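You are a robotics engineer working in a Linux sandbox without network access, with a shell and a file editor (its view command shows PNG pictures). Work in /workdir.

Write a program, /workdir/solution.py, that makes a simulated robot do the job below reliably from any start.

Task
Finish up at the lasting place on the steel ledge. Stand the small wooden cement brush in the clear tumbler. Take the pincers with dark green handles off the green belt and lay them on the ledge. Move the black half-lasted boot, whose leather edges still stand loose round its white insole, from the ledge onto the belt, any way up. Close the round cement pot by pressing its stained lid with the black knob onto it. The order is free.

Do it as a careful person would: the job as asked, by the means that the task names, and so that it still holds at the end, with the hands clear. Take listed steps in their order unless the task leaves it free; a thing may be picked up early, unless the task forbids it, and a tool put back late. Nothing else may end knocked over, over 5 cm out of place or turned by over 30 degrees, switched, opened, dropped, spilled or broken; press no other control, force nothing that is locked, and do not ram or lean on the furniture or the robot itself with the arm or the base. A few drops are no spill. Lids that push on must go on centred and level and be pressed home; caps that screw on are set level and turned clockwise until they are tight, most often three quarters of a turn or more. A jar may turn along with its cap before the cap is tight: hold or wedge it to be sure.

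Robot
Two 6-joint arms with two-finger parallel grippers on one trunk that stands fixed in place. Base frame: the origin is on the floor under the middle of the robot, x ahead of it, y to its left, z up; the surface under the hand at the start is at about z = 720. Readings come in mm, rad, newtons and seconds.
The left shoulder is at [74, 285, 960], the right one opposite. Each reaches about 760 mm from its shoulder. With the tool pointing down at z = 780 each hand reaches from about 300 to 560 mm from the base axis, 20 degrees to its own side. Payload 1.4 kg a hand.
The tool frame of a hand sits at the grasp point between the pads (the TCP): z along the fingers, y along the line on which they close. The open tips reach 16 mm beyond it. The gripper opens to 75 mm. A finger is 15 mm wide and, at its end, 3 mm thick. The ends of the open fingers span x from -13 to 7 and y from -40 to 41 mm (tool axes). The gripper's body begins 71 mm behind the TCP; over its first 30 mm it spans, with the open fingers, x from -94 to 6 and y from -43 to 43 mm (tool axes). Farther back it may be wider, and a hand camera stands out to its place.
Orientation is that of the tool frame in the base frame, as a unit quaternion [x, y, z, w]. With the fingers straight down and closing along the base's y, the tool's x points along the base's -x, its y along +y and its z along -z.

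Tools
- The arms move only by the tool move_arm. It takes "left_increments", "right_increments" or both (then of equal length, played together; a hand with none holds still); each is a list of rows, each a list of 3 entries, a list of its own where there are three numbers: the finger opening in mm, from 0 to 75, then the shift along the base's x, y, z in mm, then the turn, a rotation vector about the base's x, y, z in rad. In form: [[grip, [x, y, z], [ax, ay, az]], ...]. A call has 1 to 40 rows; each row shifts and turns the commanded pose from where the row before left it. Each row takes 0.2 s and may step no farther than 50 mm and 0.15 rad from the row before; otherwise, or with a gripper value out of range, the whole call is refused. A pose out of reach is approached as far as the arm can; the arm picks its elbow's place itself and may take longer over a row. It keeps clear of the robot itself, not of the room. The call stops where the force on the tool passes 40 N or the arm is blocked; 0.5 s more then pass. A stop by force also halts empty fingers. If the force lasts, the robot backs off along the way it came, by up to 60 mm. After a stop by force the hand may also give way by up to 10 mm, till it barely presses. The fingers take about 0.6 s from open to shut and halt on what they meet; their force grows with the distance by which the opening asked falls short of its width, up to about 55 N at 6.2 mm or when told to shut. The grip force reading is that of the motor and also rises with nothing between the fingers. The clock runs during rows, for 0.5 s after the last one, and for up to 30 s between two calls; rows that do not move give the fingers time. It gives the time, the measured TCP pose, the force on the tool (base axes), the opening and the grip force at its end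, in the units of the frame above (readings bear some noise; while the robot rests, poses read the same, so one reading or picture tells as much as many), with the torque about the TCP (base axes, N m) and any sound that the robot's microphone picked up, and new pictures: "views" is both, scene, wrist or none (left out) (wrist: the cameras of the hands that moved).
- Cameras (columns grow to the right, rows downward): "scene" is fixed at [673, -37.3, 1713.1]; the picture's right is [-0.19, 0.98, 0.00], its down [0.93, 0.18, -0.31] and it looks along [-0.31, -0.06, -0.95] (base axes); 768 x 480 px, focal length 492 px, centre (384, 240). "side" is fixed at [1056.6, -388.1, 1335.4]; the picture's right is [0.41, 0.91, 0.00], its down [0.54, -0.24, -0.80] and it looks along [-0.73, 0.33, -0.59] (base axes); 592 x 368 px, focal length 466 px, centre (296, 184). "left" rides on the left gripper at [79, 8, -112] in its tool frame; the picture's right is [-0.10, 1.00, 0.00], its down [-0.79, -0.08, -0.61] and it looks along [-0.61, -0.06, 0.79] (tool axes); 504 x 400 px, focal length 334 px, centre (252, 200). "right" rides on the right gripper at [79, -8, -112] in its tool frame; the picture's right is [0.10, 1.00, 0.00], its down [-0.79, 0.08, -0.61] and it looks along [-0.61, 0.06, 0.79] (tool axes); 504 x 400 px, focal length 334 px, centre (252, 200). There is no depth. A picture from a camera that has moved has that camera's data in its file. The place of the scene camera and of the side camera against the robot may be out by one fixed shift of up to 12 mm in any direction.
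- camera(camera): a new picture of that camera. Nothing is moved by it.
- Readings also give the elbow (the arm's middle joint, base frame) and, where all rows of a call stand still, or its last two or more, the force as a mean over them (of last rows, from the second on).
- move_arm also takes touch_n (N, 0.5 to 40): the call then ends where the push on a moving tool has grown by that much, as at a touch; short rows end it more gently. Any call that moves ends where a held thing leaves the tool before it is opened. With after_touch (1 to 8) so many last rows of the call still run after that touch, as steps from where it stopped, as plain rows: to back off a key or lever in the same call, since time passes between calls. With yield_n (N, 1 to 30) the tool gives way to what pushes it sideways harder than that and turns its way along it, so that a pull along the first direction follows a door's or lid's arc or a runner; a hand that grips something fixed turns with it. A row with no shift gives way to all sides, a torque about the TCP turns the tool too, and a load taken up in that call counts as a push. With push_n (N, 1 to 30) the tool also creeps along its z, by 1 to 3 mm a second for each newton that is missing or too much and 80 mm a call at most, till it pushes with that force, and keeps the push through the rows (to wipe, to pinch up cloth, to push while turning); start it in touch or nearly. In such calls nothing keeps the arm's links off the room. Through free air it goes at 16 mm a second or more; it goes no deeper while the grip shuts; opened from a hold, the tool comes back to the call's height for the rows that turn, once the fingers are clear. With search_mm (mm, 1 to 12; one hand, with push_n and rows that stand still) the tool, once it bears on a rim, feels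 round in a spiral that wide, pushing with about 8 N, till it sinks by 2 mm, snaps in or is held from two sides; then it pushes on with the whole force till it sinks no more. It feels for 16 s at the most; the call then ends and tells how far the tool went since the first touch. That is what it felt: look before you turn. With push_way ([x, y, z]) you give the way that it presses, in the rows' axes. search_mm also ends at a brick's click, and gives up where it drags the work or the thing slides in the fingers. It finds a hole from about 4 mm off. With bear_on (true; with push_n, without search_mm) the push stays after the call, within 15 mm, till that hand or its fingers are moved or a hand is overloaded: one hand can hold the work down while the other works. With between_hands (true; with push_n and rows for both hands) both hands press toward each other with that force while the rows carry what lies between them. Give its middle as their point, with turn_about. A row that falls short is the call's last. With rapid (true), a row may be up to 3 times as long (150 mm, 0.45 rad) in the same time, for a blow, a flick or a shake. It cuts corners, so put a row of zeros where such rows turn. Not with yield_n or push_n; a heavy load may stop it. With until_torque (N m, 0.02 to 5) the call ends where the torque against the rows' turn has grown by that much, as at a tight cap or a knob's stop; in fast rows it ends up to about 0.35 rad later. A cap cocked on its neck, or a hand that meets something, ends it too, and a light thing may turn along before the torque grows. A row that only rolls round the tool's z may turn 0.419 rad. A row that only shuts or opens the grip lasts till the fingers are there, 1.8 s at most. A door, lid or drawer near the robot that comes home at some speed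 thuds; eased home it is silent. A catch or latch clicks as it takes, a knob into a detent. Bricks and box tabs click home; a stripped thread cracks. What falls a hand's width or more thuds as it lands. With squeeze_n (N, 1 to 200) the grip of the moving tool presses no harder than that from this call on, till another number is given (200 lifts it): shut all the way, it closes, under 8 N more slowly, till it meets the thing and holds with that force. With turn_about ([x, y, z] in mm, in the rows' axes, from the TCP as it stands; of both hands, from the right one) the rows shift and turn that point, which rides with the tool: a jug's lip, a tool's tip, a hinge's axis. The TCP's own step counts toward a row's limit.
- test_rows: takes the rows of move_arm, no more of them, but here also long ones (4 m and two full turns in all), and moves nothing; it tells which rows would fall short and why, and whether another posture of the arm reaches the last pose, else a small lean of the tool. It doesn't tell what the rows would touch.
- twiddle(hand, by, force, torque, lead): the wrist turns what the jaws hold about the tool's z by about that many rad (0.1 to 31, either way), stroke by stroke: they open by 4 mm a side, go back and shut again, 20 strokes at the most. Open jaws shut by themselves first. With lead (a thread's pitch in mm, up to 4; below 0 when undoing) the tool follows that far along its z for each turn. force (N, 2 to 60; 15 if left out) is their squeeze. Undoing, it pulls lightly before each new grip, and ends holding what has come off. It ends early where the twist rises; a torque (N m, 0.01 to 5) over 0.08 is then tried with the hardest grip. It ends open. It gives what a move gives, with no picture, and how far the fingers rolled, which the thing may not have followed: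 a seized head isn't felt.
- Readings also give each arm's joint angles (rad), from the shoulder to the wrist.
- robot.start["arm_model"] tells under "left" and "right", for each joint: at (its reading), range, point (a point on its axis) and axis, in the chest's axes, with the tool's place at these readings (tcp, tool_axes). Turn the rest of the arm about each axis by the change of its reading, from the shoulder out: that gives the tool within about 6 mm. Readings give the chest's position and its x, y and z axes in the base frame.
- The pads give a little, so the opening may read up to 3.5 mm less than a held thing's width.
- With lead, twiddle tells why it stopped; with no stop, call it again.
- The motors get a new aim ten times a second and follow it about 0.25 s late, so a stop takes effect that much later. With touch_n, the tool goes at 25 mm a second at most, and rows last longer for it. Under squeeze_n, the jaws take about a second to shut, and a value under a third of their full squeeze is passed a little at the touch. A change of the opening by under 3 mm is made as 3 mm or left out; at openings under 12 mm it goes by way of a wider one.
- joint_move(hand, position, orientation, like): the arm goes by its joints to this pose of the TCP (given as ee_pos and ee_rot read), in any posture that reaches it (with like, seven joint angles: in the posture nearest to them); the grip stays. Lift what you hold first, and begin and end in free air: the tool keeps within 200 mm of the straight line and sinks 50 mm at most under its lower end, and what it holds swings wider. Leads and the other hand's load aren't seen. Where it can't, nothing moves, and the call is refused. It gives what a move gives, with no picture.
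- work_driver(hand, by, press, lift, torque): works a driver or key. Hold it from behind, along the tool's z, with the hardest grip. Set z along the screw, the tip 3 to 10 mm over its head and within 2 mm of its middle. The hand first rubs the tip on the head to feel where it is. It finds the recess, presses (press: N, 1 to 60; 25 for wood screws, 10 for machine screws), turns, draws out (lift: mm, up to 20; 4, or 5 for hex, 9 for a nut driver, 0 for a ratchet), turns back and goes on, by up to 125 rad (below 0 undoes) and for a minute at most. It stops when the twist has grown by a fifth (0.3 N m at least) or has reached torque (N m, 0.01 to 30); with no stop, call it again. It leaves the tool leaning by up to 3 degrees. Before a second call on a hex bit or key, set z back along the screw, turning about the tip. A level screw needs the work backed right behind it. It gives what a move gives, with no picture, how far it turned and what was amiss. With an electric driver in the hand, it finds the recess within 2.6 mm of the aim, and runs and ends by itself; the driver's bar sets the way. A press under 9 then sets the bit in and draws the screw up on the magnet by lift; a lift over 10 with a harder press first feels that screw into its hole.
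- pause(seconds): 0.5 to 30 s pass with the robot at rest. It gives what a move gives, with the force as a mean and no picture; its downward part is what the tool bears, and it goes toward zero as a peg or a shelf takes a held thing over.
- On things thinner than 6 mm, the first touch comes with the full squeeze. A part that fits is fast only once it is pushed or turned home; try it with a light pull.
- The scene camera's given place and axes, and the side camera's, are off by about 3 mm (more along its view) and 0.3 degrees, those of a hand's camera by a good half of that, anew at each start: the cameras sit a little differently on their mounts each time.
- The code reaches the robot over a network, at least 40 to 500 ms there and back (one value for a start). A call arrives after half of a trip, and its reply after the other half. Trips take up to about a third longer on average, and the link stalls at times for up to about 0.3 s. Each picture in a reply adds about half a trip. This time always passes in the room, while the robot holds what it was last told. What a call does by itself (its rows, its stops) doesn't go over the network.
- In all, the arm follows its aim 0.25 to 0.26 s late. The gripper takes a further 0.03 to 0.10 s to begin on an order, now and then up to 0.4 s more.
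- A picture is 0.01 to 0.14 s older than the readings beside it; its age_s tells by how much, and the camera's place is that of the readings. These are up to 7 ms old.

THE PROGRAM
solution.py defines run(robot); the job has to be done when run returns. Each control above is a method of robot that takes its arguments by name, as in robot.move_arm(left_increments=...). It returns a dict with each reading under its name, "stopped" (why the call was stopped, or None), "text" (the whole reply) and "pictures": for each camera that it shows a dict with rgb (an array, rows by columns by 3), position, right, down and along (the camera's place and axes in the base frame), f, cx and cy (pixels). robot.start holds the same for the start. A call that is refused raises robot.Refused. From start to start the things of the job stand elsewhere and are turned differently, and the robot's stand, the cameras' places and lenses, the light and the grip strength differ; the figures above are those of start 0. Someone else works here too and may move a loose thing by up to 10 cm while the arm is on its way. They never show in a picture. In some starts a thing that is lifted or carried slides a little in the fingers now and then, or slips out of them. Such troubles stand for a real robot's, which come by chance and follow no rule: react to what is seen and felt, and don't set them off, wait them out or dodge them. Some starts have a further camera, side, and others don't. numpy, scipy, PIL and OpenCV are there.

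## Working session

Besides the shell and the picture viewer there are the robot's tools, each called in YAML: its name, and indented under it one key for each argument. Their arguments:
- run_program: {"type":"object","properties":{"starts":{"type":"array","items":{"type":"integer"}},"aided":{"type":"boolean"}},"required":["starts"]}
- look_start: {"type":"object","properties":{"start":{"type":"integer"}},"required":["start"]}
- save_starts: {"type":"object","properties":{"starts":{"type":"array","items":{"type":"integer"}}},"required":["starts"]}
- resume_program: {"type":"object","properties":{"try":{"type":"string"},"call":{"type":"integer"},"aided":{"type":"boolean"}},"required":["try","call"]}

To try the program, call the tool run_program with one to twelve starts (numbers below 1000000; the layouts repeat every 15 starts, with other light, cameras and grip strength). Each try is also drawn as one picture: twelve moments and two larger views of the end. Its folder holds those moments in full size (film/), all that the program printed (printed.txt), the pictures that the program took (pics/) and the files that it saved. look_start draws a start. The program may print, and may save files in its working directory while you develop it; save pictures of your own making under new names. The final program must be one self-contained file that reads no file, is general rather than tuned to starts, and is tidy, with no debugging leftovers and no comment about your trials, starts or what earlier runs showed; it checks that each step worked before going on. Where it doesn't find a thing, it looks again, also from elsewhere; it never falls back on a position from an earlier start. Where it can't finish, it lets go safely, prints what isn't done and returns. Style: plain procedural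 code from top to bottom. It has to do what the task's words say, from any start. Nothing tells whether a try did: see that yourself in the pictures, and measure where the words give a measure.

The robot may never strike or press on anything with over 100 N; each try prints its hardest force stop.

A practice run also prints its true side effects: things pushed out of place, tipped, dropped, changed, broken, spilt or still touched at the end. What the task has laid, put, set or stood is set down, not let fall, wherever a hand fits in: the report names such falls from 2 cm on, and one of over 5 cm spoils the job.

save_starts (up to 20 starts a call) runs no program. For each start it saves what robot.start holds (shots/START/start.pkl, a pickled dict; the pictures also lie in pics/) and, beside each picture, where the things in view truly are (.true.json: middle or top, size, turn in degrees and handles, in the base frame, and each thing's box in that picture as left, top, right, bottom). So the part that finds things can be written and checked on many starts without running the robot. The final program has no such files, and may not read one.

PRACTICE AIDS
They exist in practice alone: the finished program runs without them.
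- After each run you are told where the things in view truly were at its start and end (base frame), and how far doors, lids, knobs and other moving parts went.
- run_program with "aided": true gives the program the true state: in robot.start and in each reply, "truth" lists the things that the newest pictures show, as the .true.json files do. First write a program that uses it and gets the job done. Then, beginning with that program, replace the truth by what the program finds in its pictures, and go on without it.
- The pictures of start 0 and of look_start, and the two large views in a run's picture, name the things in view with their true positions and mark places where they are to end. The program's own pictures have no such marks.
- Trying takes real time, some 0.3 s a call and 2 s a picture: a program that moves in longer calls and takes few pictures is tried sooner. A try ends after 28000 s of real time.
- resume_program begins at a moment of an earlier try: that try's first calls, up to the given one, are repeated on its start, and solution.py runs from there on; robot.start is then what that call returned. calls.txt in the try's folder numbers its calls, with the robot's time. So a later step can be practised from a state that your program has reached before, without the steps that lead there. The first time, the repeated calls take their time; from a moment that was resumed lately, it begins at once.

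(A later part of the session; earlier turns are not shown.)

```bash
cd /workdir/dev; cat p6_jobs.py
```

```text
# ---------------------------------------------------------------- the lid

def lid_in_hand(site, view, centre, axes):
    """The lid's top, in tool axes, refined from a view; its outline is then marked as hiding what lies behind."""
    p, rot = where(site["arm"])
    middle, lean, strength = fit_ring(view, p + rot @ centre, rot @ axes, LID_EDGES, [1] * 5)
    if strength < 0.3:
        raise Trouble("the lid has shifted in the fingers")
    rim = 48 * circle(24) @ lean.T + middle
    hide(view, np.vstack([rim, rim - (LID_HEIGHT + 1) * lean[:, 2]]))
    return (middle - p) @ rot, rot.T @ lean


def over_pot(pot, centre, axes, rot, gap):
    """The tool's pose, turned as little as may be from rot, that holds the lid level and gap above the pot's rim."""
    rot = turn(np.cross(rot @ axes[:, 2], UP)) @ rot
    return pot + (LID_HEIGHT + gap) * UP - rot @ centre, rot


def press_lid(robot, site, pose):
    """Press the lid onto the pot; while it only rides on the rim, circle it in. Tells whether it snapped home."""
    arm, (p, rot), snaps = site["arm"], pose, site["arm"]["snaps"]
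    for depth in np.arange(-2.0, 30.0, 3.0):
        go(robot, arm, [p[0], p[1], max(where(arm)[0][2] - 3, p[2] - depth)], rot, step=2)
        if arm["force"][2] > 7 and depth > 3:
            break
        if where(arm)[0][2] < p[2] - LID_SINK - 12:
            raise Trouble("the lid meets no rim")
    probe('contact', robot, site, p)
    for radius, force in ((0, 28), (11, 30), (15, 34), (19, 36)):
        for first in radius / 10 + np.array([0, 0.5]) if radius else ():
            if arm["snaps"] == snaps:
                circle_lightly(robot, arm, radius, first)
                probe('circle', robot, site, p)
        x, y, _ = where(arm)[0]
        for _ in range(8):
            if arm["force"][2] < force:
                z = where(arm)[0][2] - np.clip((force + 3 - arm["force"][2]) / 2.5, 2, 6)
                go(robot, arm, [x, y, z], rot, step=1.5, may_stop=True)
        take_readings(arm, robot.pause(seconds=1.0))
        probe('pressed', robot, site, p)
        ease_off(robot, arm)
        if arm["snaps"] > snaps:
            return True
    return False


def circle_lightly(robot, arm, radius, first):
    """With a light push, lead the command out, round half a circle from the share first of a turn on, and back."""
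    middle, rot = arm["aim"]
    middle = middle - UP * np.clip(6 - arm["force"][2], -2, 4)
    arc = [radius * heading(2 * np.pi * share) for share in first + np.linspace(0, 0.6, 9)]
    play(robot, arm, [(middle + shift, rot) for shift in [arc[0] / 2, *arc, arc[-1] / 2, 0]])


def lid_is_fast(robot, site, centre):
    """Pull lightly: a lid that is home brings the pot along, so the pot's wall stays put in the hand's picture."""
    arm = site["arm"]
    before, (p, rot) = look(robot, arm), where(arm)
    wall = p + rot @ centre + np.vstack([41 * circle(40) - depth * UP for depth in range(8, 70, 6)])
    hide(before, p + rot @ centre + np.vstack([50 * circle(24) - depth * UP for depth in (-4, LID_HEIGHT + 5)]))
    region = dict(before, clear=np.ones_like(before["clear"]))
    hide(region, wall)
    region = before["clear"] & ~region["clear"]
    go(robot, arm, p + 12 * UP, rot, step=4)
    settle(robot, arm, p + 12 * UP, rot, within=3, tries=3)
    pair = [np.log(view["rgb"].mean(2) + 20) for view in (before, look(robot, arm))]
    slopes = [np.stack(np.gradient(blur(image, 1.5)))[:, region].ravel() for image in pair]
    alike = np.corrcoef(*slopes)[0, 1]
    probe('pull %.2f' % alike, robot, site, p)
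    if alike > 0.75:
        go(robot, arm, p + 3 * UP, rot, step=3)
        go(robot, arm, p - UP, rot, step=2)
    return alike > 0.75


def plan_lid(site):
    """A grasp of the knob, and the swing on the way, with which the lid can be taken and put on the pot."""
    arm, lid, pot, heights = site["arm"], site["things"]["lid"], site["things"]["pot"], height_map(site, "lid")
    bearings = [bearing_of(arm, thing["at"]) for thing in (lid, pot)]
    ways = grasps((0, 0, KNOB_HEIGHT - 2), 48, bearings[0] + np.array([0, 0.5, -0.5]), np.arange(0.1, 0.8, 0.07), [0])
    swings = bearings[1] - bearings[0] + np.array([0, 0.5, -0.5, 1, -1, 1.5, -1.5])
    for way, swing in product(usable(site, "lid", ways, 60), swings):
        if feasible(arm, [grasp_pose({"at": pot["at"], "yaw": swing}, way, up=up) for up in (5, 75)], heights, 48):
            return way, swing
    raise Trouble("the lid cannot be brought to the pot")


def bring_lid(robot, site, centre, axes, swing):
    """Carry the lid to just over the pot's rim; returns the pose in which it would touch."""
    arm, pot = site["arm"], site["things"]["pot"]["at"]
    rot = about_z(swing) @ site["held"]["pose"][1]
    raise_load(robot, site, 60)
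    centre, axes = lid_in_hand(site, look(robot, arm), centre, axes)
    travel(robot, arm, *over_pot(pot, centre, axes, rot, 55), height_map(site))
    settle(robot, arm, *over_pot(pot, centre, axes, rot, 58), within=2)
    view = look(robot, arm)
    check_grip(site)
    centre, axes = lid_in_hand(site, view, centre, axes)
    seen, _, strength = fit_ring(view, pot, np.eye(3), POT_EDGES, [1, 1, 0, 0, 0])
    probe('rim %s %.2f' % (seen - pot, strength), robot, site, None)
    if strength < 0.12 or np.linalg.norm(seen - pot) > 4.5:
        raise Trouble("the pot has moved")
    go(robot, arm, *over_pot(pot, centre, axes, rot, 8), step=6)
    settle(robot, arm, *over_pot(pot, centre, axes, rot, 6), within=0.7, tries=6)
    probe('over', robot, site, None)
    return over_pot(pot, centre, axes, rot, 0)


def close_pot(robot, site):
    arm, lid, pot = site["arm"], site["things"]["lid"], site["things"]["pot"]
    if not lid["on_pot"]:
        inspect(robot, site, "pot")
    way, swing = plan_lid(site)
    pick(robot, site, "lid", way, (17, 28))
    p, rot = site["held"]["pose"]
    centre, axes = lid_in_hand(site, look(robot, arm), (lid["at"] - p) @ rot * [1, 0, 1], rot.T)
    pose = (p + 3 * UP, rot) if lid["on_pot"] else bring_lid(robot, site, centre, axes, swing)
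    if not (press_lid(robot, site, pose) or lid_is_fast(robot, site, centre)):
        raise Trouble("the lid does not go home")
    lid.update(top=815.0, on_pot=True)
    p, rot = where(arm)
    release(robot, site, 48, np.append((p + rot @ centre)[:2], pot["at"][2] + LID_HEIGHT - LID_SINK), 0.0)
    view = look(robot, arm)
    top = find_round(view, site["edge"], "lid", site["things"]["lid"]["at"], 15, site["things"]["lid"]["at"][2])
    lean = np.arccos(fit_ring(view, top["at"], np.eye(3), LID_EDGES, [1] * 5)[1][2, 2])
    probe('lid lean %.1f %.2f' % (np.degrees(lean), top["score"]), None, site, None)
    site["pressed"] = lean < 0.08 or site["pressings"] > 1
    site["pressings"] += 1


# ---------------------------------------------------------------- the brush

def into_tumbler(tumbler, foot, slant, bearing, ahead, up):
    """The tool's pose that holds the brush leaning a little along the bearing, its foot ahead of the tumbler's axis."""
    rot = attitude(bearing, np.pi / 2 - slant - 0.19)
    return np.array([tumbler[0], tumbler[1], TUMBLER_FLOOR_Z + up]) + ahead * heading(bearing) - rot @ foot, rot


def standing_grasps():
    """Ways to take the end of the brush's handle slantwise, so that the brush can be brought upright."""
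    sides = (0, 0.1, -0.1, 0.2, -0.2, 0.3, -0.3)
    return grasps((-52, 0, 0), 28, [np.pi], (-0.55, -0.45), sides, -PLACE_HEIGHT["brush"])


def stand_brush(robot, site):
    arm, things = site["arm"], site["things"]
    surveyed = things["tumbler"]["at"]
    inspect(robot, site, "tumbler")
    brush, tumbler = things["brush"], things["tumbler"]
    tumbler["at"] = (tumbler["at"] + surveyed) / 2
    way = next(usable(site, "brush", standing_grasps(), 50), None)
    if way is None:
        return turn_brush(robot, site)
    pick(robot, site, "brush", way, (4, 12))
    p, rot = site["held"]["pose"]
    along = heading(brush["yaw"]) @ rot
    foot, slant = (brush["at"] + 85 * heading(brush["yaw"]) - p) @ rot * [1, 0, 1], np.arctan2(along[2], along[0])
    raise_load(robot, site, 50)
    for bearing in bearing_of(arm, tumbler["at"]) + np.array([0.2, 0.35, 0, 0.5, -0.2, 0.7, -0.4, 0.9]):
        poses = [into_tumbler(tumbler["at"], foot, slant, bearing, *step) for step in ((-5, 110), (-5, 20), (16, -8))]
        poses.append((poses[-1][0] - 70 * poses[-1][1][:, 2], poses[-1][1]))
        if feasible(arm, poses, height_map(site) + 10, 30):
            break
    else:
        raise Trouble("the tumbler is out of reach")
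    travel(robot, arm, *poses[0], height_map(site))
    settle(robot, arm, *poses[0], within=3)
    check_grip(site)
    found = find_round(hide_arm(scene_view(robot, 2), arm), site["edge"], "tumbler", surveyed, 100, TUMBLER_RIM_Z)
    probe('scene %s %.2f' % (found["at"] - surveyed, found["score"]), robot, site, None)
    if found["score"] > 0.42 and np.linalg.norm(found["at"] - surveyed) > 7:  # the arm may hide it altogether
        raise Trouble("the tumbler has moved")
    go(robot, arm, *into_tumbler(tumbler["at"], foot, slant, bearing, -5, 20), step=7)
    settle(robot, arm, *into_tumbler(tumbler["at"], foot, slant, bearing, 13, 16), within=2, tries=3)
    go(robot, arm, *into_tumbler(tumbler["at"], foot, slant, bearing, 13, 9), step=3)
    lag = 0.0
    for _ in range(7):
        z = where(arm)[0][2]
        nudge(robot, arm, -3 * UP, 2)
        lag = max(0.0, lag + 3 - (z - where(arm)[0][2]))
        if lag > 6:
            nudge(robot, arm, (lag - 1) * UP)
            break
    probe('lag %.1f' % lag, robot, site, None)
    release(robot, site, 30)
    found = find_standing_brush(look(robot, arm), site["edge"], tumbler["at"])
    probe('stood %.2f %.0f' % (found["score"], np.degrees(found["lean"])), robot, site, None)
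    things["brush"] = {"at": (found["at"] + tumbler["at"]) / 2, "radius": 55, "top": 905.0}
    back_off(robot, arm, 40)


def turn_brush(robot, site):
    """Lay the brush where, and the way round that, it can be taken for standing."""
    brush, heights, standing = site["things"]["brush"], height_map(site, "brush", 30), standing_grasps()[0]
    ways = grasps((10, 0, 0), 28, (0, np.pi, 0.3, -0.3, np.pi + 0.3, np.pi - 0.3), (0, 0.2, -0.2, 0.4, 0.6, 0.75),
                  (0, 0.15, -0.15, 0.3, -0.3), -PLACE_HEIGHT["brush"])
    middles = bench_places(site, range(40, 240, 25), range(-480, -20, 35))
    places = free_places(site, "brush", middles, np.arange(-4, 5) * 0.4,
                         lambda points: past_edge(site["edge"], points) > 20, heights)
    places = [(np.linalg.norm(at - brush["at"]) + 40 * abs(wrap(yaw - brush["yaw"])), at, yaw) for at, yaw in places
              if graspable(site, at, yaw, standing, 90, heights, 0.2)]
    if not carry(robot, site, "brush", ways, (4, 12), places):
        raise Trouble("the brush is out of reach")


# ---------------------------------------------------------------- the pincers

def pincers_grasps(lean=0.4, margin=0.2):
    """Ways to take both handles near the balance point; the grip is the surer the less the tool leans."""
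    twists = [flip + skew for flip in (0, np.pi) for skew in (0, 0.12, -0.12)]
    outs = sorted(np.arange(-lean, lean + 0.01, 0.1), key=abs)
    return grasps((0, 0, 0), 75, twists, outs, (0, 0.06, -0.06), -PLACE_HEIGHT["pincers"], margin)


def narrow_grasps(pincers, margin):
    """Ways to take the neck or a single handle: with the fingers close together, the tool can lean out sideways."""
    spots = [((38, 0), 0.0, 54, 0.2)]
    for stuff, _, points in pincers["shape"]:
        if stuff == "handle":
            spots.append((points[1:].mean(0), np.arctan2(*(points[1] - points[2])[::-1]), 36, 0.36))
    ways = []
    for point, yaw, opening, lean in spots:
        twists = [yaw + flip + skew for flip in (0, np.pi) for skew in (0, 0.15, -0.15)]
        ways += grasps((*point, 0), opening, twists, (0, 0.2, -0.2, 0.4, -0.4, 0.6, 0.76), np.linspace(-lean, lean, 7),
                       -PLACE_HEIGHT["pincers"], margin)
    return sorted(ways, key=lambda way: way["cost"])


def fetch_pincers(robot, site):
    """Drag pincers that lie too far out for a sound grasp nearer; tells whether there was a way."""
    arm, pincers, heights = site["arm"], site["things"]["pincers"], height_map(site, "pincers")
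    bearing, rim = bearing_of(arm, pincers["at"]), outline(pincers)
    swings, shares = (0, 0.3, -0.3, 0.6, -0.6), np.linspace(0.2, 1, 5)[:, None, None]
    pulls = [-length * heading(bearing + swing) for length, swing in product(range(40, 170, 20), swings)]
    pulls = [pull for pull in pulls if height_under(heights, rim + shares * pull).max() <= BELT_Z]
    pulls.sort(key=lambda pull: max(500, np.linalg.norm((pincers["at"] + pull - arm["points"][0])[:2]))
               + 0.3 * np.linalg.norm(pull))
    for margin in (0.2, 0.1):
        for way, pull in product(usable(site, "pincers", narrow_grasps(pincers, margin), 10), pulls):
            goal = pincers["at"] + pull
            if graspable(site, goal, pincers["yaw"], way, 60, heights):
                pick(robot, site, "pincers", way, (5, 40))
                go(robot, arm, *held_pose(site, goal, pincers["yaw"], 6), step=7, keep_lead=False)
                set_down(robot, site, goal, pincers["yaw"])
                return True
    return False


def move_pincers(robot, site, places):
    ways = list(usable(site, "pincers", pincers_grasps(), 45))
    if not ways and fetch_pincers(robot, site):
        return
    if not carry(robot, site, "pincers", ways + pincers_grasps(0.7, 0.1), (38, 56), places):
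        raise Trouble("there is no way to take the pincers and lay them down")


def ledge_places(site, heights):
    """The best free places for the pincers on the ledge, as (cost, place, yaw)."""
    pincers, middles = site["things"]["pincers"], bench_places(site, range(-150, -60, 15), range(-400, 200, 20))
    places = free_places(site, "pincers", middles, np.arange(24) * np.pi / 12,
                         lambda points: on_ledge(site, points, 18), heights)
    places = [(0.4 * np.linalg.norm(at - pincers["at"]) + 20 * abs(wrap(yaw - pincers["yaw"]))
               + abs(past_edge(site["edge"], at) + 108), at, yaw) for at, yaw in places]
    return sorted(places, key=lambda place: place[0])[:500]


def lay_pincers(robot, site):
    move_pincers(robot, site, ledge_places(site, height_map(site, "pincers", 30)))


def clear_pincers_away(robot, site, sweep):
    """Lay the pincers beside the boot's way: on the belt, where they need not pass over anything, or on the ledge."""
    pincers, heights = site["things"]["pincers"], height_map(site, "pincers", 25)
    stamp(heights, np.vstack([sweep + 35 * corner for corner in circle(8)]), 800)
    middles = bench_places(site, range(60, 240, 20), range(-560, 0, 20))
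    places = free_places(site, "pincers", middles, np.arange(24) * np.pi / 12,
                         lambda points: past_edge(site["edge"], points) > 15, heights)
    places = [(np.linalg.norm(at[:2] - [480, -400]) + 20 * abs(wrap(yaw - pincers["yaw"])) - 300, at, yaw)
              for at, yaw in places]
    move_pincers(robot, site, sorted(places, key=lambda place: place[0])[:500] + ledge_places(site, heights))


# ---------------------------------------------------------------- the boot

def spares_pincers(site, footprint, ways):
    """Whether the pincers could still be taken in one of these ways with the boot lying about here."""
    strangers = site["strangers"].copy()
    stamp(strangers, np.vstack([footprint + 20 * corner for corner in circle(8)]), site["things"]["boot"]["top"])
    return any(usable(dict(site, strangers=strangers), "pincers", ways, 45))


def boot_way(site, without):
    """A grasp of the toe and two straight legs that slide the boot onto the belt past everything, or None."""
    boot, things = site["things"]["boot"], {name: thing for name, thing in site["things"].items() if name != without}
    heights, rim = height_map(dict(site, things=things), "boot", 12), outline(boot)
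    taken = height_under(heights, rim) > LEDGE_Z
    ways = grasps((6, 4, -14), 64, (0, 0.2, -0.2), (0, -0.15, 0.1), (0, 0.1, -0.1, 0.2, -0.2, 0.3, -0.3, 0.4, -0.4))
    ways = list(usable(site, "boot", ways, 20))[:20]
    waiting = "pincers" in things and not lies_on_ledge(site, things["pincers"])
    takes = list(usable(site, "pincers", pincers_grasps(), 45))[:40] if waiting else None
    legs = product((0, -20, 20, -50, 50, -90, 90), (0, -20, 20, -50, 50, -90, 90, -140), (45, 30, 18))
    for first, last, beyond in sorted(legs, key=lambda leg: abs(leg[0]) + abs(leg[1]) + (45 - leg[2])):
        shifts = np.array([[0, first, 0], [beyond - past_edge(site["edge"], rim + [0, last, 0]).min(), last, 0]])
        steps = np.vstack([np.linspace([0, 0, 0], shifts[0], 6), np.linspace(*shifts, 20)])
        blocked = height_under(heights, rim + steps[:, None]) > LEDGE_Z
        if blocked[:, ~taken].any() or blocked[-8:].any():
            continue
        if waiting and not spares_pincers(site, rim + shifts[1], takes):
            continue
        for way in ways:
            stops = [shifts[1] + [12, 0, 0], *steps[::5]]
            poses = [grasp_pose(dict(boot, at=boot["at"] + stop), way, up=14) for stop in stops]
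            if feasible(site["arm"], poses, heights, 45):
                return way, shifts, (rim + steps[::5, None]).reshape(-1, 3)
    return None


def slide_boot(robot, site):
    arm, boot = site["arm"], site["things"]["boot"]
    plan = boot_way(site, None)
    if not plan:
        plan = boot_way(site, "pincers")
        if not plan:
            raise Trouble("there is no room for the boot on the belt")
        return clear_pincers_away(robot, site, plan[2])
    pick(robot, site, "boot", plan[0], (28, 52))
    raise_load(robot, site, 14)
    for shift in plan[1]:
        go(robot, arm, *held_pose(site, boot["at"] + shift, boot["yaw"], 14), step=10)
        site["last"]["boot"] = dict(boot, at=boot["at"] + shift)
        check_grip(site)
    probe('dragged', robot, site, None)
    set_down(robot, site, boot["at"] + plan[1][-1] + (BELT_Z - LEDGE_Z) * UP, boot["yaw"])


# ---------------------------------------------------------------- the job

def undone(site):
    """The parts of the job that the last survey does not show done: (words, what does it, things needed)."""
    things, parts = site["things"], []
    if not (site["pressed"] and "lid" in things and things["lid"]["on_pot"]):
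        parts.append(("closing the cement pot", close_pot, ("lid", "pot")))
    if "brush" not in things or "shape" in things["brush"]:
        parts.append(("standing the brush in the tumbler", stand_brush, ("brush", "tumbler")))
    if "boot" not in things or past_edge(site["edge"], outline(things["boot"])).min() < 0:
        parts.append(("moving the boot onto the belt", slide_boot, ("boot",)))
    if "pincers" not in things or "pincers" in site["fallen"] or not lies_on_ledge(site, things["pincers"]):
        parts.append(("laying the pincers on the ledge", lay_pincers, ("pincers",)))
    return parts


def work(robot, site):
    """Survey the bench and do the first part that is left, over and over."""
    tries, fewest = {}, np.inf
    while True:
        survey(robot, site)
        probe('survey', robot, site, None)
        if len(undone(site)) < fewest:
            tries, fewest = {}, len(undone(site))
        parts = [part for part in undone(site) if tries.get(part[0], 0) < TRIES and set(part[2]) <= set(site["things"])]
        if not parts:
            return
        words, do, _ = parts[0]
        tries[words] = tries.get(words, 0) + 1
        try:
            do(robot, site)
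        except (Trouble, robot.Refused) as trouble:
            print("Trouble in %s: %s" % (words, trouble))
            let_go_safely(robot, site)


def run(robot):
    site = {"arm": make_arm(robot.start, "right"), "things": {}, "last": {}, "held": None, "barred": [],
            "fallen": set(), "touch": 3.0, "pressed": False, "pressings": 0}
    try:
        get_ready(robot, site)
        work(robot, site)
    except (Trouble, robot.Refused) as trouble:
        print("Giving up: %s" % trouble)
        let_go_safely(robot, site)
    left = [part[0] for part in undone(site)]
    print("Not done: " + "; ".join(left) if left else "All done.")
```

```bash
cd /workdir/dev; cat p2_calib.py p3_see.py
```

```text
# ---------------------------------------------------------------- cameras

def blur(image, sigma):
    return cv2.GaussianBlur(np.float32(image), (0, 0), sigma)


def make_view(picture):
    axes = Rotation.from_matrix(np.c_[picture["right"], picture["down"], picture["along"]]).as_matrix()
    return {"rgb": np.float32(picture["rgb"]), "at": np.array(picture["position"], float), "axes": axes,
            "f": picture["f"], "middle": np.array([picture["cx"], picture["cy"]]) - 0.5,
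            "clear": np.ones(picture["rgb"].shape[:2], bool), "soften": 0.3}


def project(view, points):
    local = (points - view["at"]) @ view["axes"]
    return view["middle"] + view["f"] * local[..., :2] / np.maximum(local[..., 2:], 1.0)


def pixel_rays(view):
    rows, columns = np.indices(view["clear"].shape)
    flat = (np.dstack([columns, rows]) - view["middle"]) / view["f"]
    return np.dstack([flat, np.ones(rows.shape)]) @ view["axes"].T


def grid_to_picture(view, grid, z):
    """Homography from a level grid (x0, y0, cell, rows along x, columns along y) to the picture."""
    x0, y0, cell = grid[:3]
    lens = np.array([[view["f"], 0, view["middle"][0]], [0, view["f"], view["middle"][1]], [0, 0, 1]])
    return lens @ view["axes"].T @ np.c_[[0, cell, 0], [cell, 0, 0], np.array([x0, y0, z]) - view["at"]]


def flatten(view, image, grid, z):
    """The image as seen from straight above, true to scale at the height z."""
    return cv2.warpPerspective(np.float32(image), grid_to_picture(view, grid, z), (grid[4], grid[3]),
                               flags=cv2.INTER_LINEAR | cv2.WARP_INVERSE_MAP)


def grid_points(grid, z):
    x, y = np.meshgrid(grid[0] + grid[2] * np.arange(grid[3]), grid[1] + grid[2] * np.arange(grid[4]), indexing="ij")
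    return np.stack([x, y, np.full_like(x, z)], -1)


def greenness(view):
    """About 1 on the bare belt and about 0 on anything grey, black or brown."""
    if "green" not in view:
        rgb = blur(view["rgb"], 0.7) + 6
        over_red, over_blue = np.log(rgb[..., 1] / rgb[..., 0]), np.log(rgb[..., 1] / rgb[..., 2])
        sure = (over_red > 0.35) & (over_blue > -0.2) & (over_blue < 0.4) & (rgb[..., 1] > 45)
        if sure.sum() < 200:
            view["green"] = np.zeros_like(over_red)
        else:
            hue = np.clip(2.5 - np.abs(over_blue - np.median(over_blue[sure])) / 0.1, 0, 1)
            light = np.clip(rgb[..., 1] / np.median(rgb[..., 1][sure]) * 5 - 1.5, 0, 1)
            view["green"] = np.clip(over_red / np.median(over_red[sure]), 0, 1) * hue * light
    return view["green"]


# ---------------------------------------------------------------- calibration by the belt's grain

BELT_GRID = (340.0, -720.0, 2.0, 320, 480)


def belt_grain(view):
    """The belt's fine mottling on BELT_GRID, and where it is seen."""
    if "bare" not in view:
        other = np.uint8(greenness(view) < 0.55)
        _, labels, stats, _ = cv2.connectedComponentsWithStats(other)
        view["bare"] = (other == 0) | (stats[:, cv2.CC_STAT_AREA] < 40)[labels]
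        view["light"] = np.log(blur(view["rgb"] @ np.float32([0.25, 0.45, 0.3]), view["soften"]) + 3)
    seen = np.uint8(flatten(view, view["bare"], BELT_GRID, BELT_Z) > 0.99)
    seen = np.float32(cv2.erode(seen, np.ones((7, 7), np.uint8)))
    grain, weight = flatten(view, view["light"], BELT_GRID, BELT_Z) * seen, blur(seen, 6) + 1e-4
    for _ in range(2):
        grain = grain - seen * blur(grain, 6) / weight
    return np.tanh(blur(grain, 1) / (blur(seen, 1) + 1e-4) / 0.04) * seen, seen


def swung(view, shift, twist, pivot):
    rot = turn(twist)
    return dict(view, at=pivot + rot @ (view["at"] - pivot) + shift, axes=rot @ view["axes"])


def match_roughly(view, chart, tcp, spread):
    """Try turns of the hand about the TCP, and all small shifts, for the best fit to the chart."""
    grain, seen = belt_grain(view)
    points = grid_points(BELT_GRID, BELT_Z)
    near = seen * chart[1] * (np.linalg.norm(points - view["at"], axis=2) < 1.7 * (view["at"][2] - BELT_Z))
    if near.sum() < 3500:
        return None
    cells, slack = np.argwhere(near), 16
    low, high = cells.min(0), cells.max(0) + 1
    window = (*points[tuple(low)][:2], BELT_GRID[2], *(high - low))
    around = np.pad(chart[0], slack)[low[0]:high[0] + 2 * slack, low[1]:high[1] + 2 * slack]
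    to_grid = np.linalg.inv(grid_to_picture(view, BELT_GRID, BELT_Z))
    best = (-1.0, None)
    steps = [np.arange(-(spread // size), spread // size + 1) * size for size in (2.5, 2.0, 1.5)]
    for twist in np.radians(np.stack(np.meshgrid(*steps), -1).reshape(-1, 3)):
        trial = swung(view, 0, twist, tcp)
        patch = cv2.warpPerspective(grain * near, to_grid @ grid_to_picture(trial, window, BELT_Z),
                                    (window[4], window[3]), flags=cv2.INTER_LINEAR | cv2.WARP_INVERSE_MAP)
        _, score, _, (column, row) = cv2.minMaxLoc(cv2.matchTemplate(around, patch, cv2.TM_CCORR_NORMED))
        if score > best[0]:
            best = (score, swung(trial, BELT_GRID[2] * np.array([row - slack, column - slack, 0]), [0, 0, 0], tcp))
    return best[1]


def match_finely(view, chart):
    """Gauss-Newton fit of the camera's pose to the chart; None unless the grain agrees."""
    points, chart_slope = grid_points(BELT_GRID, BELT_Z), np.stack(np.gradient(chart[0], BELT_GRID[2]), -1)
    for _ in range(12):
        grain, seen = belt_grain(view)
        both = cv2.erode(np.uint8(seen * chart[1]), np.ones((3, 3), np.uint8)) > 0
        if both.sum() < 6000:
            return None
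        grain = grain * chart[0][both].std() / grain[both].std()
        rays = points[both] - view["at"]
        moves = np.hstack([np.broadcast_to(np.eye(3), (len(rays), 3, 3)), np.cross(np.eye(3), rays[:, None])])
        moves = moves[..., :2] - rays[:, None, :2] * moves[..., 2:] / rays[:, None, 2:]
        slope = (chart_slope + np.stack(np.gradient(grain, BELT_GRID[2]), -1))[both] / 2
        jac, miss = np.einsum("nkd,nd->nk", moves, slope), (grain - chart[0])[both]
        weighted = jac / (1 + (miss / (2 * miss.std())) ** 2)[:, None]
        step = 1.5 * np.linalg.solve(weighted.T @ jac, weighted.T @ miss)
        view = swung(view, step[:3], step[3:], view["at"])
        if np.linalg.norm(step[:3]) < 0.05:
            break
    return view if np.corrcoef(grain[both], chart[0][both])[0, 1] > 0.42 else None


def fit_errors(arm):
    """Fit the arm's errors to its sightings; returns how far off each sighting remains (mm)."""
    def misses(scaled):
        out = [scaled]
        for q, p_seen, rot_seen in arm["sightings"]:
            p, rot = forward(arm, q, scaled * ERROR_SPREAD)[:2]
            out += [p_seen - p, cv2.Rodrigues(rot_seen @ rot.T)[0].ravel() * 250]
        return np.concatenate(out)

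    fit = least_squares(misses, arm["error"] / ERROR_SPREAD, loss="soft_l1", f_scale=2.0, ftol=1e-4)
    arm["error"] = fit.x * ERROR_SPREAD
    return np.linalg.norm(fit.fun[len(ERROR_SPREAD):].reshape(-1, 6), axis=1)


def hide(view, points):
    """Mark what lies behind the hull of these points as not seen."""
    hull = cv2.convexHull(np.int32(project(view, points)))
    view["clear"] = cv2.fillConvexPoly(np.uint8(view["clear"]), hull, 0) > 0


def hand_view(robot, arm):
    """A new picture of the hand's camera, placed where that camera truly is, with the gripper marked."""
    view = make_view(robot.camera(camera=arm["hand"])["pictures"][arm["hand"]])
    p, rot = arm["read"]
    view["mount"], view["mount_axes"], view["soften"] = (view["at"] - p) @ rot, rot.T @ view["axes"], 0.8
    for side in (1, -1):
        hide(view, p + ((FINGER + [0, arm["width"] / 2, 0]) * [1, side, 1]) @ rot.T)
    view["clear"][290:] = False
    return place_view(view, arm)


def place_view(view, arm):
    p, rot = where(arm)
    view["at"], view["axes"] = p + rot @ view["mount"], rot @ view["mount_axes"]
    return view


def sight_belt(arm, view, chart):
    """Add the hand's pose, as the belt's grain shows it, to the arm's sightings."""
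    spread = (8.0, 4.0, 2.0)[len(arm["sightings"])] if len(arm["sightings"]) < 3 else 0.0
    found = match_roughly(view, chart, where(arm)[0], spread)
    found = found and match_finely(found, chart)
    if found:
        rot = found["axes"] @ view["mount_axes"].T
        arm["sightings"].append((arm["q"], found["at"] - rot @ view["mount"], rot))
        fit_errors(arm)
    return found


def scene_view(robot, frames=1):
    views = [make_view(robot.camera(camera="scene")["pictures"]["scene"]) for _ in range(frames)]
    return dict(views[0], rgb=np.mean([view["rgb"] for view in views], 0))



# ---------------------------------------------------------------- finding things

def find_ledge_edge(view):
    """The line x = a * y + b on which the ledge meets the belt, as (a, b)."""
    grid = (250.0, -500.0, 1.0, 350, 800)
    green = cv2.blur(flatten(view, greenness(view), grid, LEDGE_Z), (25, 3))
    rise = green[8:] - green[:-8] - 2 * np.maximum.accumulate(green[:-8] > 0.7)
    x, y = grid[0] + 4 + rise.argmax(0), grid[1] + np.arange(grid[4])
    keep = np.abs(x - np.median(x)) < 25
    for bound in (8, 3, 3):
        edge = np.polyfit(y[keep], x[keep], 1)
        keep = np.abs(x - np.polyval(edge, y)) < bound
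    return edge


def past_edge(edge, points):
    """How far points lie out on the belt; below 0 on the ledge."""
    return points[..., 0] - np.polyval(edge, points[..., 1])


def floor_at(edge, points):
    return np.where(past_edge(edge, points) > 0, BELT_Z, LEDGE_Z)


def evidence(view, edge):
    """Picture-sized maps, from 1 (is such stuff) to -1 (is not); 0 where the picture cannot tell."""
    if "evidence" not in view:
        rgb, green = blur(view["rgb"], 0.6) + 6, greenness(view)
        rays = pixel_rays(view)
        across = past_edge(edge, view["at"] + rays * (LEDGE_Z - view["at"][2]) / np.minimum(rays[..., 2:], -0.1))
        belt, ledge = view["clear"] & (across > 4), view["clear"] & (across < -4) & (across > 6 - LEDGE_WIDTH)
        light, warmth, bare = rgb[..., 1], np.log(rgb[..., 0] / rgb[..., 2]), green > 0.8
        level, cast = (np.median(light[bare]), np.median(warmth[bare]) + 0.62) if bare.sum() > 200 else (100.0, 0.0)
        tint = np.log(light ** 2 / rgb[..., 0] / rgb[..., 2]) / 2
        shine, steel_tint = (np.median(light[ledge]), np.median(tint[ledge])) if ledge.any() else (level, 0.0)
        span = int(30 * view["f"] / (view["at"][2] - LEDGE_Z))
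        foreign = np.clip((0.85 - green) / 0.45, 0, 1)
        limit = np.where(belt, 0.85 * level, np.clip(0.55 * shine, 0.5 * level, 0.9 * level))
        black = np.clip(3.5 - 3 * light / limit, 0, 1) * foreign
        handle = np.where(belt, foreign, np.clip((tint - steel_tint - 0.04) / 0.05, 0, 1))
        solid = np.where(belt, foreign, np.maximum(black, handle))
        bulk = cv2.morphologyEx(np.float32(black), cv2.MORPH_CLOSE, np.ones((span * 3 // 4,) * 2, np.uint8))
        wood = np.clip((warmth - cast + 0.05) / 0.35, 0, 1) * (rgb[..., 0] > 0.6 * level)
        streak = np.clip(cv2.morphologyEx(warmth, cv2.MORPH_TOPHAT, np.ones((span, span), np.uint8)) / 0.15 - 0.5, 0, 1)
        bench = belt | ledge
        view["evidence"] = {"steel": (2 * foreign - 1) * belt,
                            "handle": (2 * handle - 1) * (belt + 2.0 * ledge),  # on the ledge, the steel does not show
                            "black": (2 * black - 1) * view["clear"], "bulk": (2 * bulk - 1) * bench,
                            "brown": (2 * wood - 1) * view["clear"], "wood": (2 * wood - 1) * bench,
                            "stick": streak * (wood > 0.25),
                            "clutter": -solid * bench, "strange": np.maximum(solid, wood) * bench}
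    return view["evidence"]


def draw_shape(shape, yaw, cell):
    """Masks of a shape's kinds of stuff, and of the strip round it, on a grid centred on its origin."""
    half = int((max(np.linalg.norm(points, axis=1).max() for _, _, points in shape) + 16) / cell)
    masks = {}
    for stuff, width, points in shape:
        mask = masks.setdefault(stuff, np.zeros((6 * half + 3,) * 2, np.uint8))
        corners = np.int32(np.round((np.array(points) @ about_z(yaw)[:2, :2].T)[:, ::-1] * 3 / cell + 3 * half + 1))
        if width:
            cv2.polylines(mask, [corners], False, 1, int(round(3 * width / cell)))
        else:
            cv2.fillPoly(mask, [corners], 1)
    gap = cv2.distanceTransform(1 - np.max(list(masks.values()), 0), cv2.DIST_L2, 3) * cell / 3
    masks["clutter"] = (gap > 4) & (gap < 10)
    return {stuff: cv2.resize(np.float32(mask), (2 * half + 1,) * 2, interpolation=cv2.INTER_AREA)
            for stuff, mask in masks.items()}


def match_shape(view, edge, shape, near, radius, yaws, cell):
    """The best fit of a shape within radius of a point and at its height: (score, place, yaw, share in sight)."""
    slack, maps, best = int(radius / cell), None, (-np.inf,)
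    for yaw in yaws:
        masks = draw_shape(shape, yaw, cell)
        stencil = np.dstack(list(masks.values()))
        if maps is None:
            half = slack + len(stencil) // 2
            grid = (near[0] - half * cell, near[1] - half * cell, cell, 2 * half + 1, 2 * half + 1)
            maps = np.dstack([flatten(view, evidence(view, edge)[stuff], grid, near[2]) for stuff in masks])
        stencil /= stencil[..., :-1].sum()
        _, score, _, (column, row) = cv2.minMaxLoc(cv2.matchTemplate(maps, stencil, cv2.TM_CCORR))
        if score > best[0]:
            seen = (stencil * (maps[row:row + len(stencil), column:column + len(stencil)] != 0))[..., :-1].sum()
            best = (score, near + cell * np.array([row - slack, column - slack, 0]), yaw, seen)
    return best


def find_flat(view, edge, name, near, radius, yaw=0.0, swing=np.pi, shapes=None):
    """Find the brush, the pincers or the boot where it lies: roughly with every other of its shapes, then finely."""
    near, shapes = np.array([near[0], near[1], floor_at(edge, near) + PLACE_HEIGHT[name]]), shapes or SHAPES[name]
    yaws = yaw + np.linspace(-swing, swing, 2 * int(swing / 0.09) + 1)
    fits = [(*match_shape(view, edge, shapes[i], near, radius, yaws, 3.0), i) for i in range(0, len(shapes), 2)]
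    _, at, yaw, _, best = max(fits, key=lambda fit: fit[0])
    at[2] = floor_at(edge, at) + PLACE_HEIGHT[name]
    yaws = np.unique(yaw + np.linspace(-1, 1, 9) * min(swing, 0.06))
    fits = [(*match_shape(view, edge, shape, at, 7, yaws, 1.0), shape) for shape in shapes[max(best - 1, 0):best + 2]]
    score, at, yaw, seen, shape = max(fits, key=lambda fit: fit[0])
    return {"score": score, "seen": seen, "at": at, "yaw": wrap(yaw), "shape": shape}


def sample(image, pixels):
    return cv2.remap(np.float32(image), np.float32(pixels), None, cv2.INTER_LINEAR)


def find_toe(view, boot, radius):
    """Find the boot from close by: its toe is dark within a sharp outline, which no shadow is."""
    steps = np.linspace(0, len(TOE) - 1, 33)
    rim = np.array([np.interp(steps, range(len(TOE)), values) for values in (*np.transpose(TOE), [8] * len(TOE))]).T
    outward = np.cross(np.gradient(rim, axis=0), UP)
    outward /= np.linalg.norm(outward, axis=1, keepdims=True)
    places = boot["at"] + grid_points((-radius, -radius, 1.0, 2 * radius + 1, 2 * radius + 1), 0).reshape(-1, 3)
    light = np.log(blur(view["rgb"][..., 1], 0.8) + 15)
    inner, outer = (sample(light, project(view, places[:, None] + (rim + side * outward) @ about_z(boot["yaw"]).T))
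                    for side in (-3, 3))
    scores = np.tanh((outer - inner) / 0.6).mean(1) - 0.15
    return {"score": scores.max(), "seen": 1.0, "at": places[scores.argmax()], "yaw": boot["yaw"]}


def circle(count):
    angles = np.arange(count) * 2 * np.pi / count
    return np.c_[np.cos(angles), np.sin(angles), np.zeros(count)]


def ring_normals(view, centre, spokes, radius):
    """Pixels of a ring, and its outward normals in the picture."""
    pixels = project(view, centre + radius * spokes)
    along = np.roll(pixels, -1, 0) - np.roll(pixels, 1, 0)
    normals = along[:, ::-1] * [1, -1] / (np.linalg.norm(along, axis=1, keepdims=True) + 1e-9)
    return pixels, normals * np.sign(np.sum(normals * (pixels - pixels.mean(0))))


def find_round(view, edge, name, near, radius, z, admit=None):
    """Find the level ring of the lid, the pot or the tumbler at the height z, by its edge and what it encloses."""
    size, cell = RING_RADIUS[name], 1.5
    slack, half = int(radius / cell), int(size / cell) + 3
    grid = (near[0] - (slack + half) * cell, near[1] - (slack + half) * cell, cell, *[2 * (slack + half) + 1] * 2)
    seen = cv2.erode(np.uint8(flatten(view, view["clear"], grid, z) > 0.99), np.ones((5, 5), np.uint8))
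    slope_x, slope_y = np.gradient(flatten(view, np.log(blur(view["rgb"], view["soften"]) + 25), grid, z), axis=(0, 1))
    grain = np.dstack([(slope_x ** 2 - slope_y ** 2).mean(2), 2 * (slope_x * slope_y).mean(2)])
    grain = blur(grain, 0.7) * (seen / (blur((slope_x ** 2 + slope_y ** 2).mean(2), 0.7) + 0.001))[..., None]
    x, y = np.mgrid[-half:half + 1, -half:half + 1] * cell
    distance, angle = np.hypot(x, y), np.arctan2(y, x)
    ring, inside = np.exp(-((distance - size) / 1.2) ** 2), (distance < size - 6) / np.sum(distance < size - 6)
    stencil = np.dstack([np.cos(2 * angle), np.sin(2 * angle)]) * (ring / ring.sum())[..., None]
    scores = cv2.matchTemplate(np.float32(grain), np.float32(stencil), cv2.TM_CCORR)
    for stuff, (least, most) in ENCLOSED[name].items():
        stuff_map, seen_map = flatten(view, evidence(view, edge)[stuff] > 0, grid, z), np.float32(seen)
        share = [cv2.matchTemplate(image, np.float32(inside), cv2.TM_CCORR) for image in (stuff_map * seen, seen_map)]
        share = share[0] / (share[1] + 0.01)
        scores -= np.clip(3 * np.maximum(least - share, share - most), 0, 0.5)
    if name == "lid":
        knob, collar = distance < 9, (distance > 15) & (distance < 26)
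        light = np.log(flatten(view, view["rgb"][..., 0], grid, z + KNOB_HEIGHT) + 15)
        darker = cv2.matchTemplate(light, np.float32(collar / collar.sum() - knob / knob.sum()), cv2.TM_CCORR)
        scores += np.clip(darker - 0.4, -0.4, 0.1)
    places = grid_points(grid, z)[half:-half, half:-half]
    if admit:
        scores[~admit(places)] = -1
    best = np.unravel_index(scores.argmax(), scores.shape)
    seen = sample(view["clear"], [project(view, places[best] + size * circle(60))]).mean()
    return {"score": scores[best], "seen": seen, "at": places[best], "yaw": 0.0}


def fit_ring(view, centre, axes, edges, free):
    """Refine a ring's pose. edges: (radius, 1 where brighter outside or 0 for any edge); free: x y z and two leans."""
    spokes, free = circle(120), np.array(free, bool)

    def pose(values):
        change = np.zeros(5)
        change[free] = values
        return centre + change[:3], turn([change[3] / 40, change[4] / 40, 0]) @ axes

    def weakness(values):
        middle, rot = pose(values)
        total = 0.0
        for radius, sign in edges:
            pixels, normals = ring_normals(view, middle, spokes @ rot.T, radius)
            step = (sample(image, [pixels + normals]) - sample(image, [pixels - normals]))[0]
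            strength = step.mean(1) if sign else np.sqrt((step ** 2).mean(1))
            total -= np.mean(np.tanh(strength / 0.35) * sample(clear, [pixels])[0])
        return total

    clear = cv2.erode(np.uint8(view["clear"]), np.ones((7, 7), np.uint8), borderValue=0)
    image, sight = np.log(blur(view["rgb"], 1.2) + 25), (centre - view["at"]) / (centre - view["at"])[2]
    shifts = np.arange(-4.5, 4.6, 1.5)
    guesses = product(shifts, shifts, shifts if free[2] else [0])
    values = min((np.r_[[x, y, 0] + z * sight, 0, 0][free] for x, y, z in guesses), key=weakness)
    for sigma in (1.5, 0.8):
        image = np.log(blur(view["rgb"], sigma) + 25)
        simplex = values + sigma * 0.5 * np.vstack([np.zeros(len(values)), np.eye(len(values))])
        fit = minimize(weakness, values, method="Nelder-Mead",
                       options={"initial_simplex": simplex, "xatol": 0.03, "fatol": 1e-4})
        values = fit.x
    return (*pose(values), -fit.fun)


def find_standing_brush(view, edge, tumbler):
    """The brush leaning from the tumbler's bottom through its mouth: how well it shows, and where its top is."""
    feet = np.vstack([radius * circle(count) for radius, count in ((0, 1), (10, 6), (19, 12), (28, 18))])
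    rests = np.vstack([32 * circle(40), 22 * circle(24), 11 * circle(12)]) + [0, 0, TUMBLER_RIM_Z - TUMBLER_FLOOR_Z]
    axes = (rests[None] - feet[:, None]).reshape(-1, 3)
    axes /= np.linalg.norm(axes, axis=1, keepdims=True)
    feet = np.repeat(feet, len(rests), 0) + [*tumbler[:2], TUMBLER_FLOOR_Z]
    pixels = project(view, feet[:, None] + np.r_[8:26:4, 54:168:4][:, None] * axes[:, None])
    wood, seen = sample(evidence(view, edge)["stick"], pixels), sample(view["clear"], pixels)
    scores = (wood * seen).sum(1) / np.maximum(seen.sum(1), 12)
    best = scores.argmax()
    return {"score": scores[best], "at": feet[best] + 170 * axes[best], "lean": np.arccos(axes[best, 2])}
```

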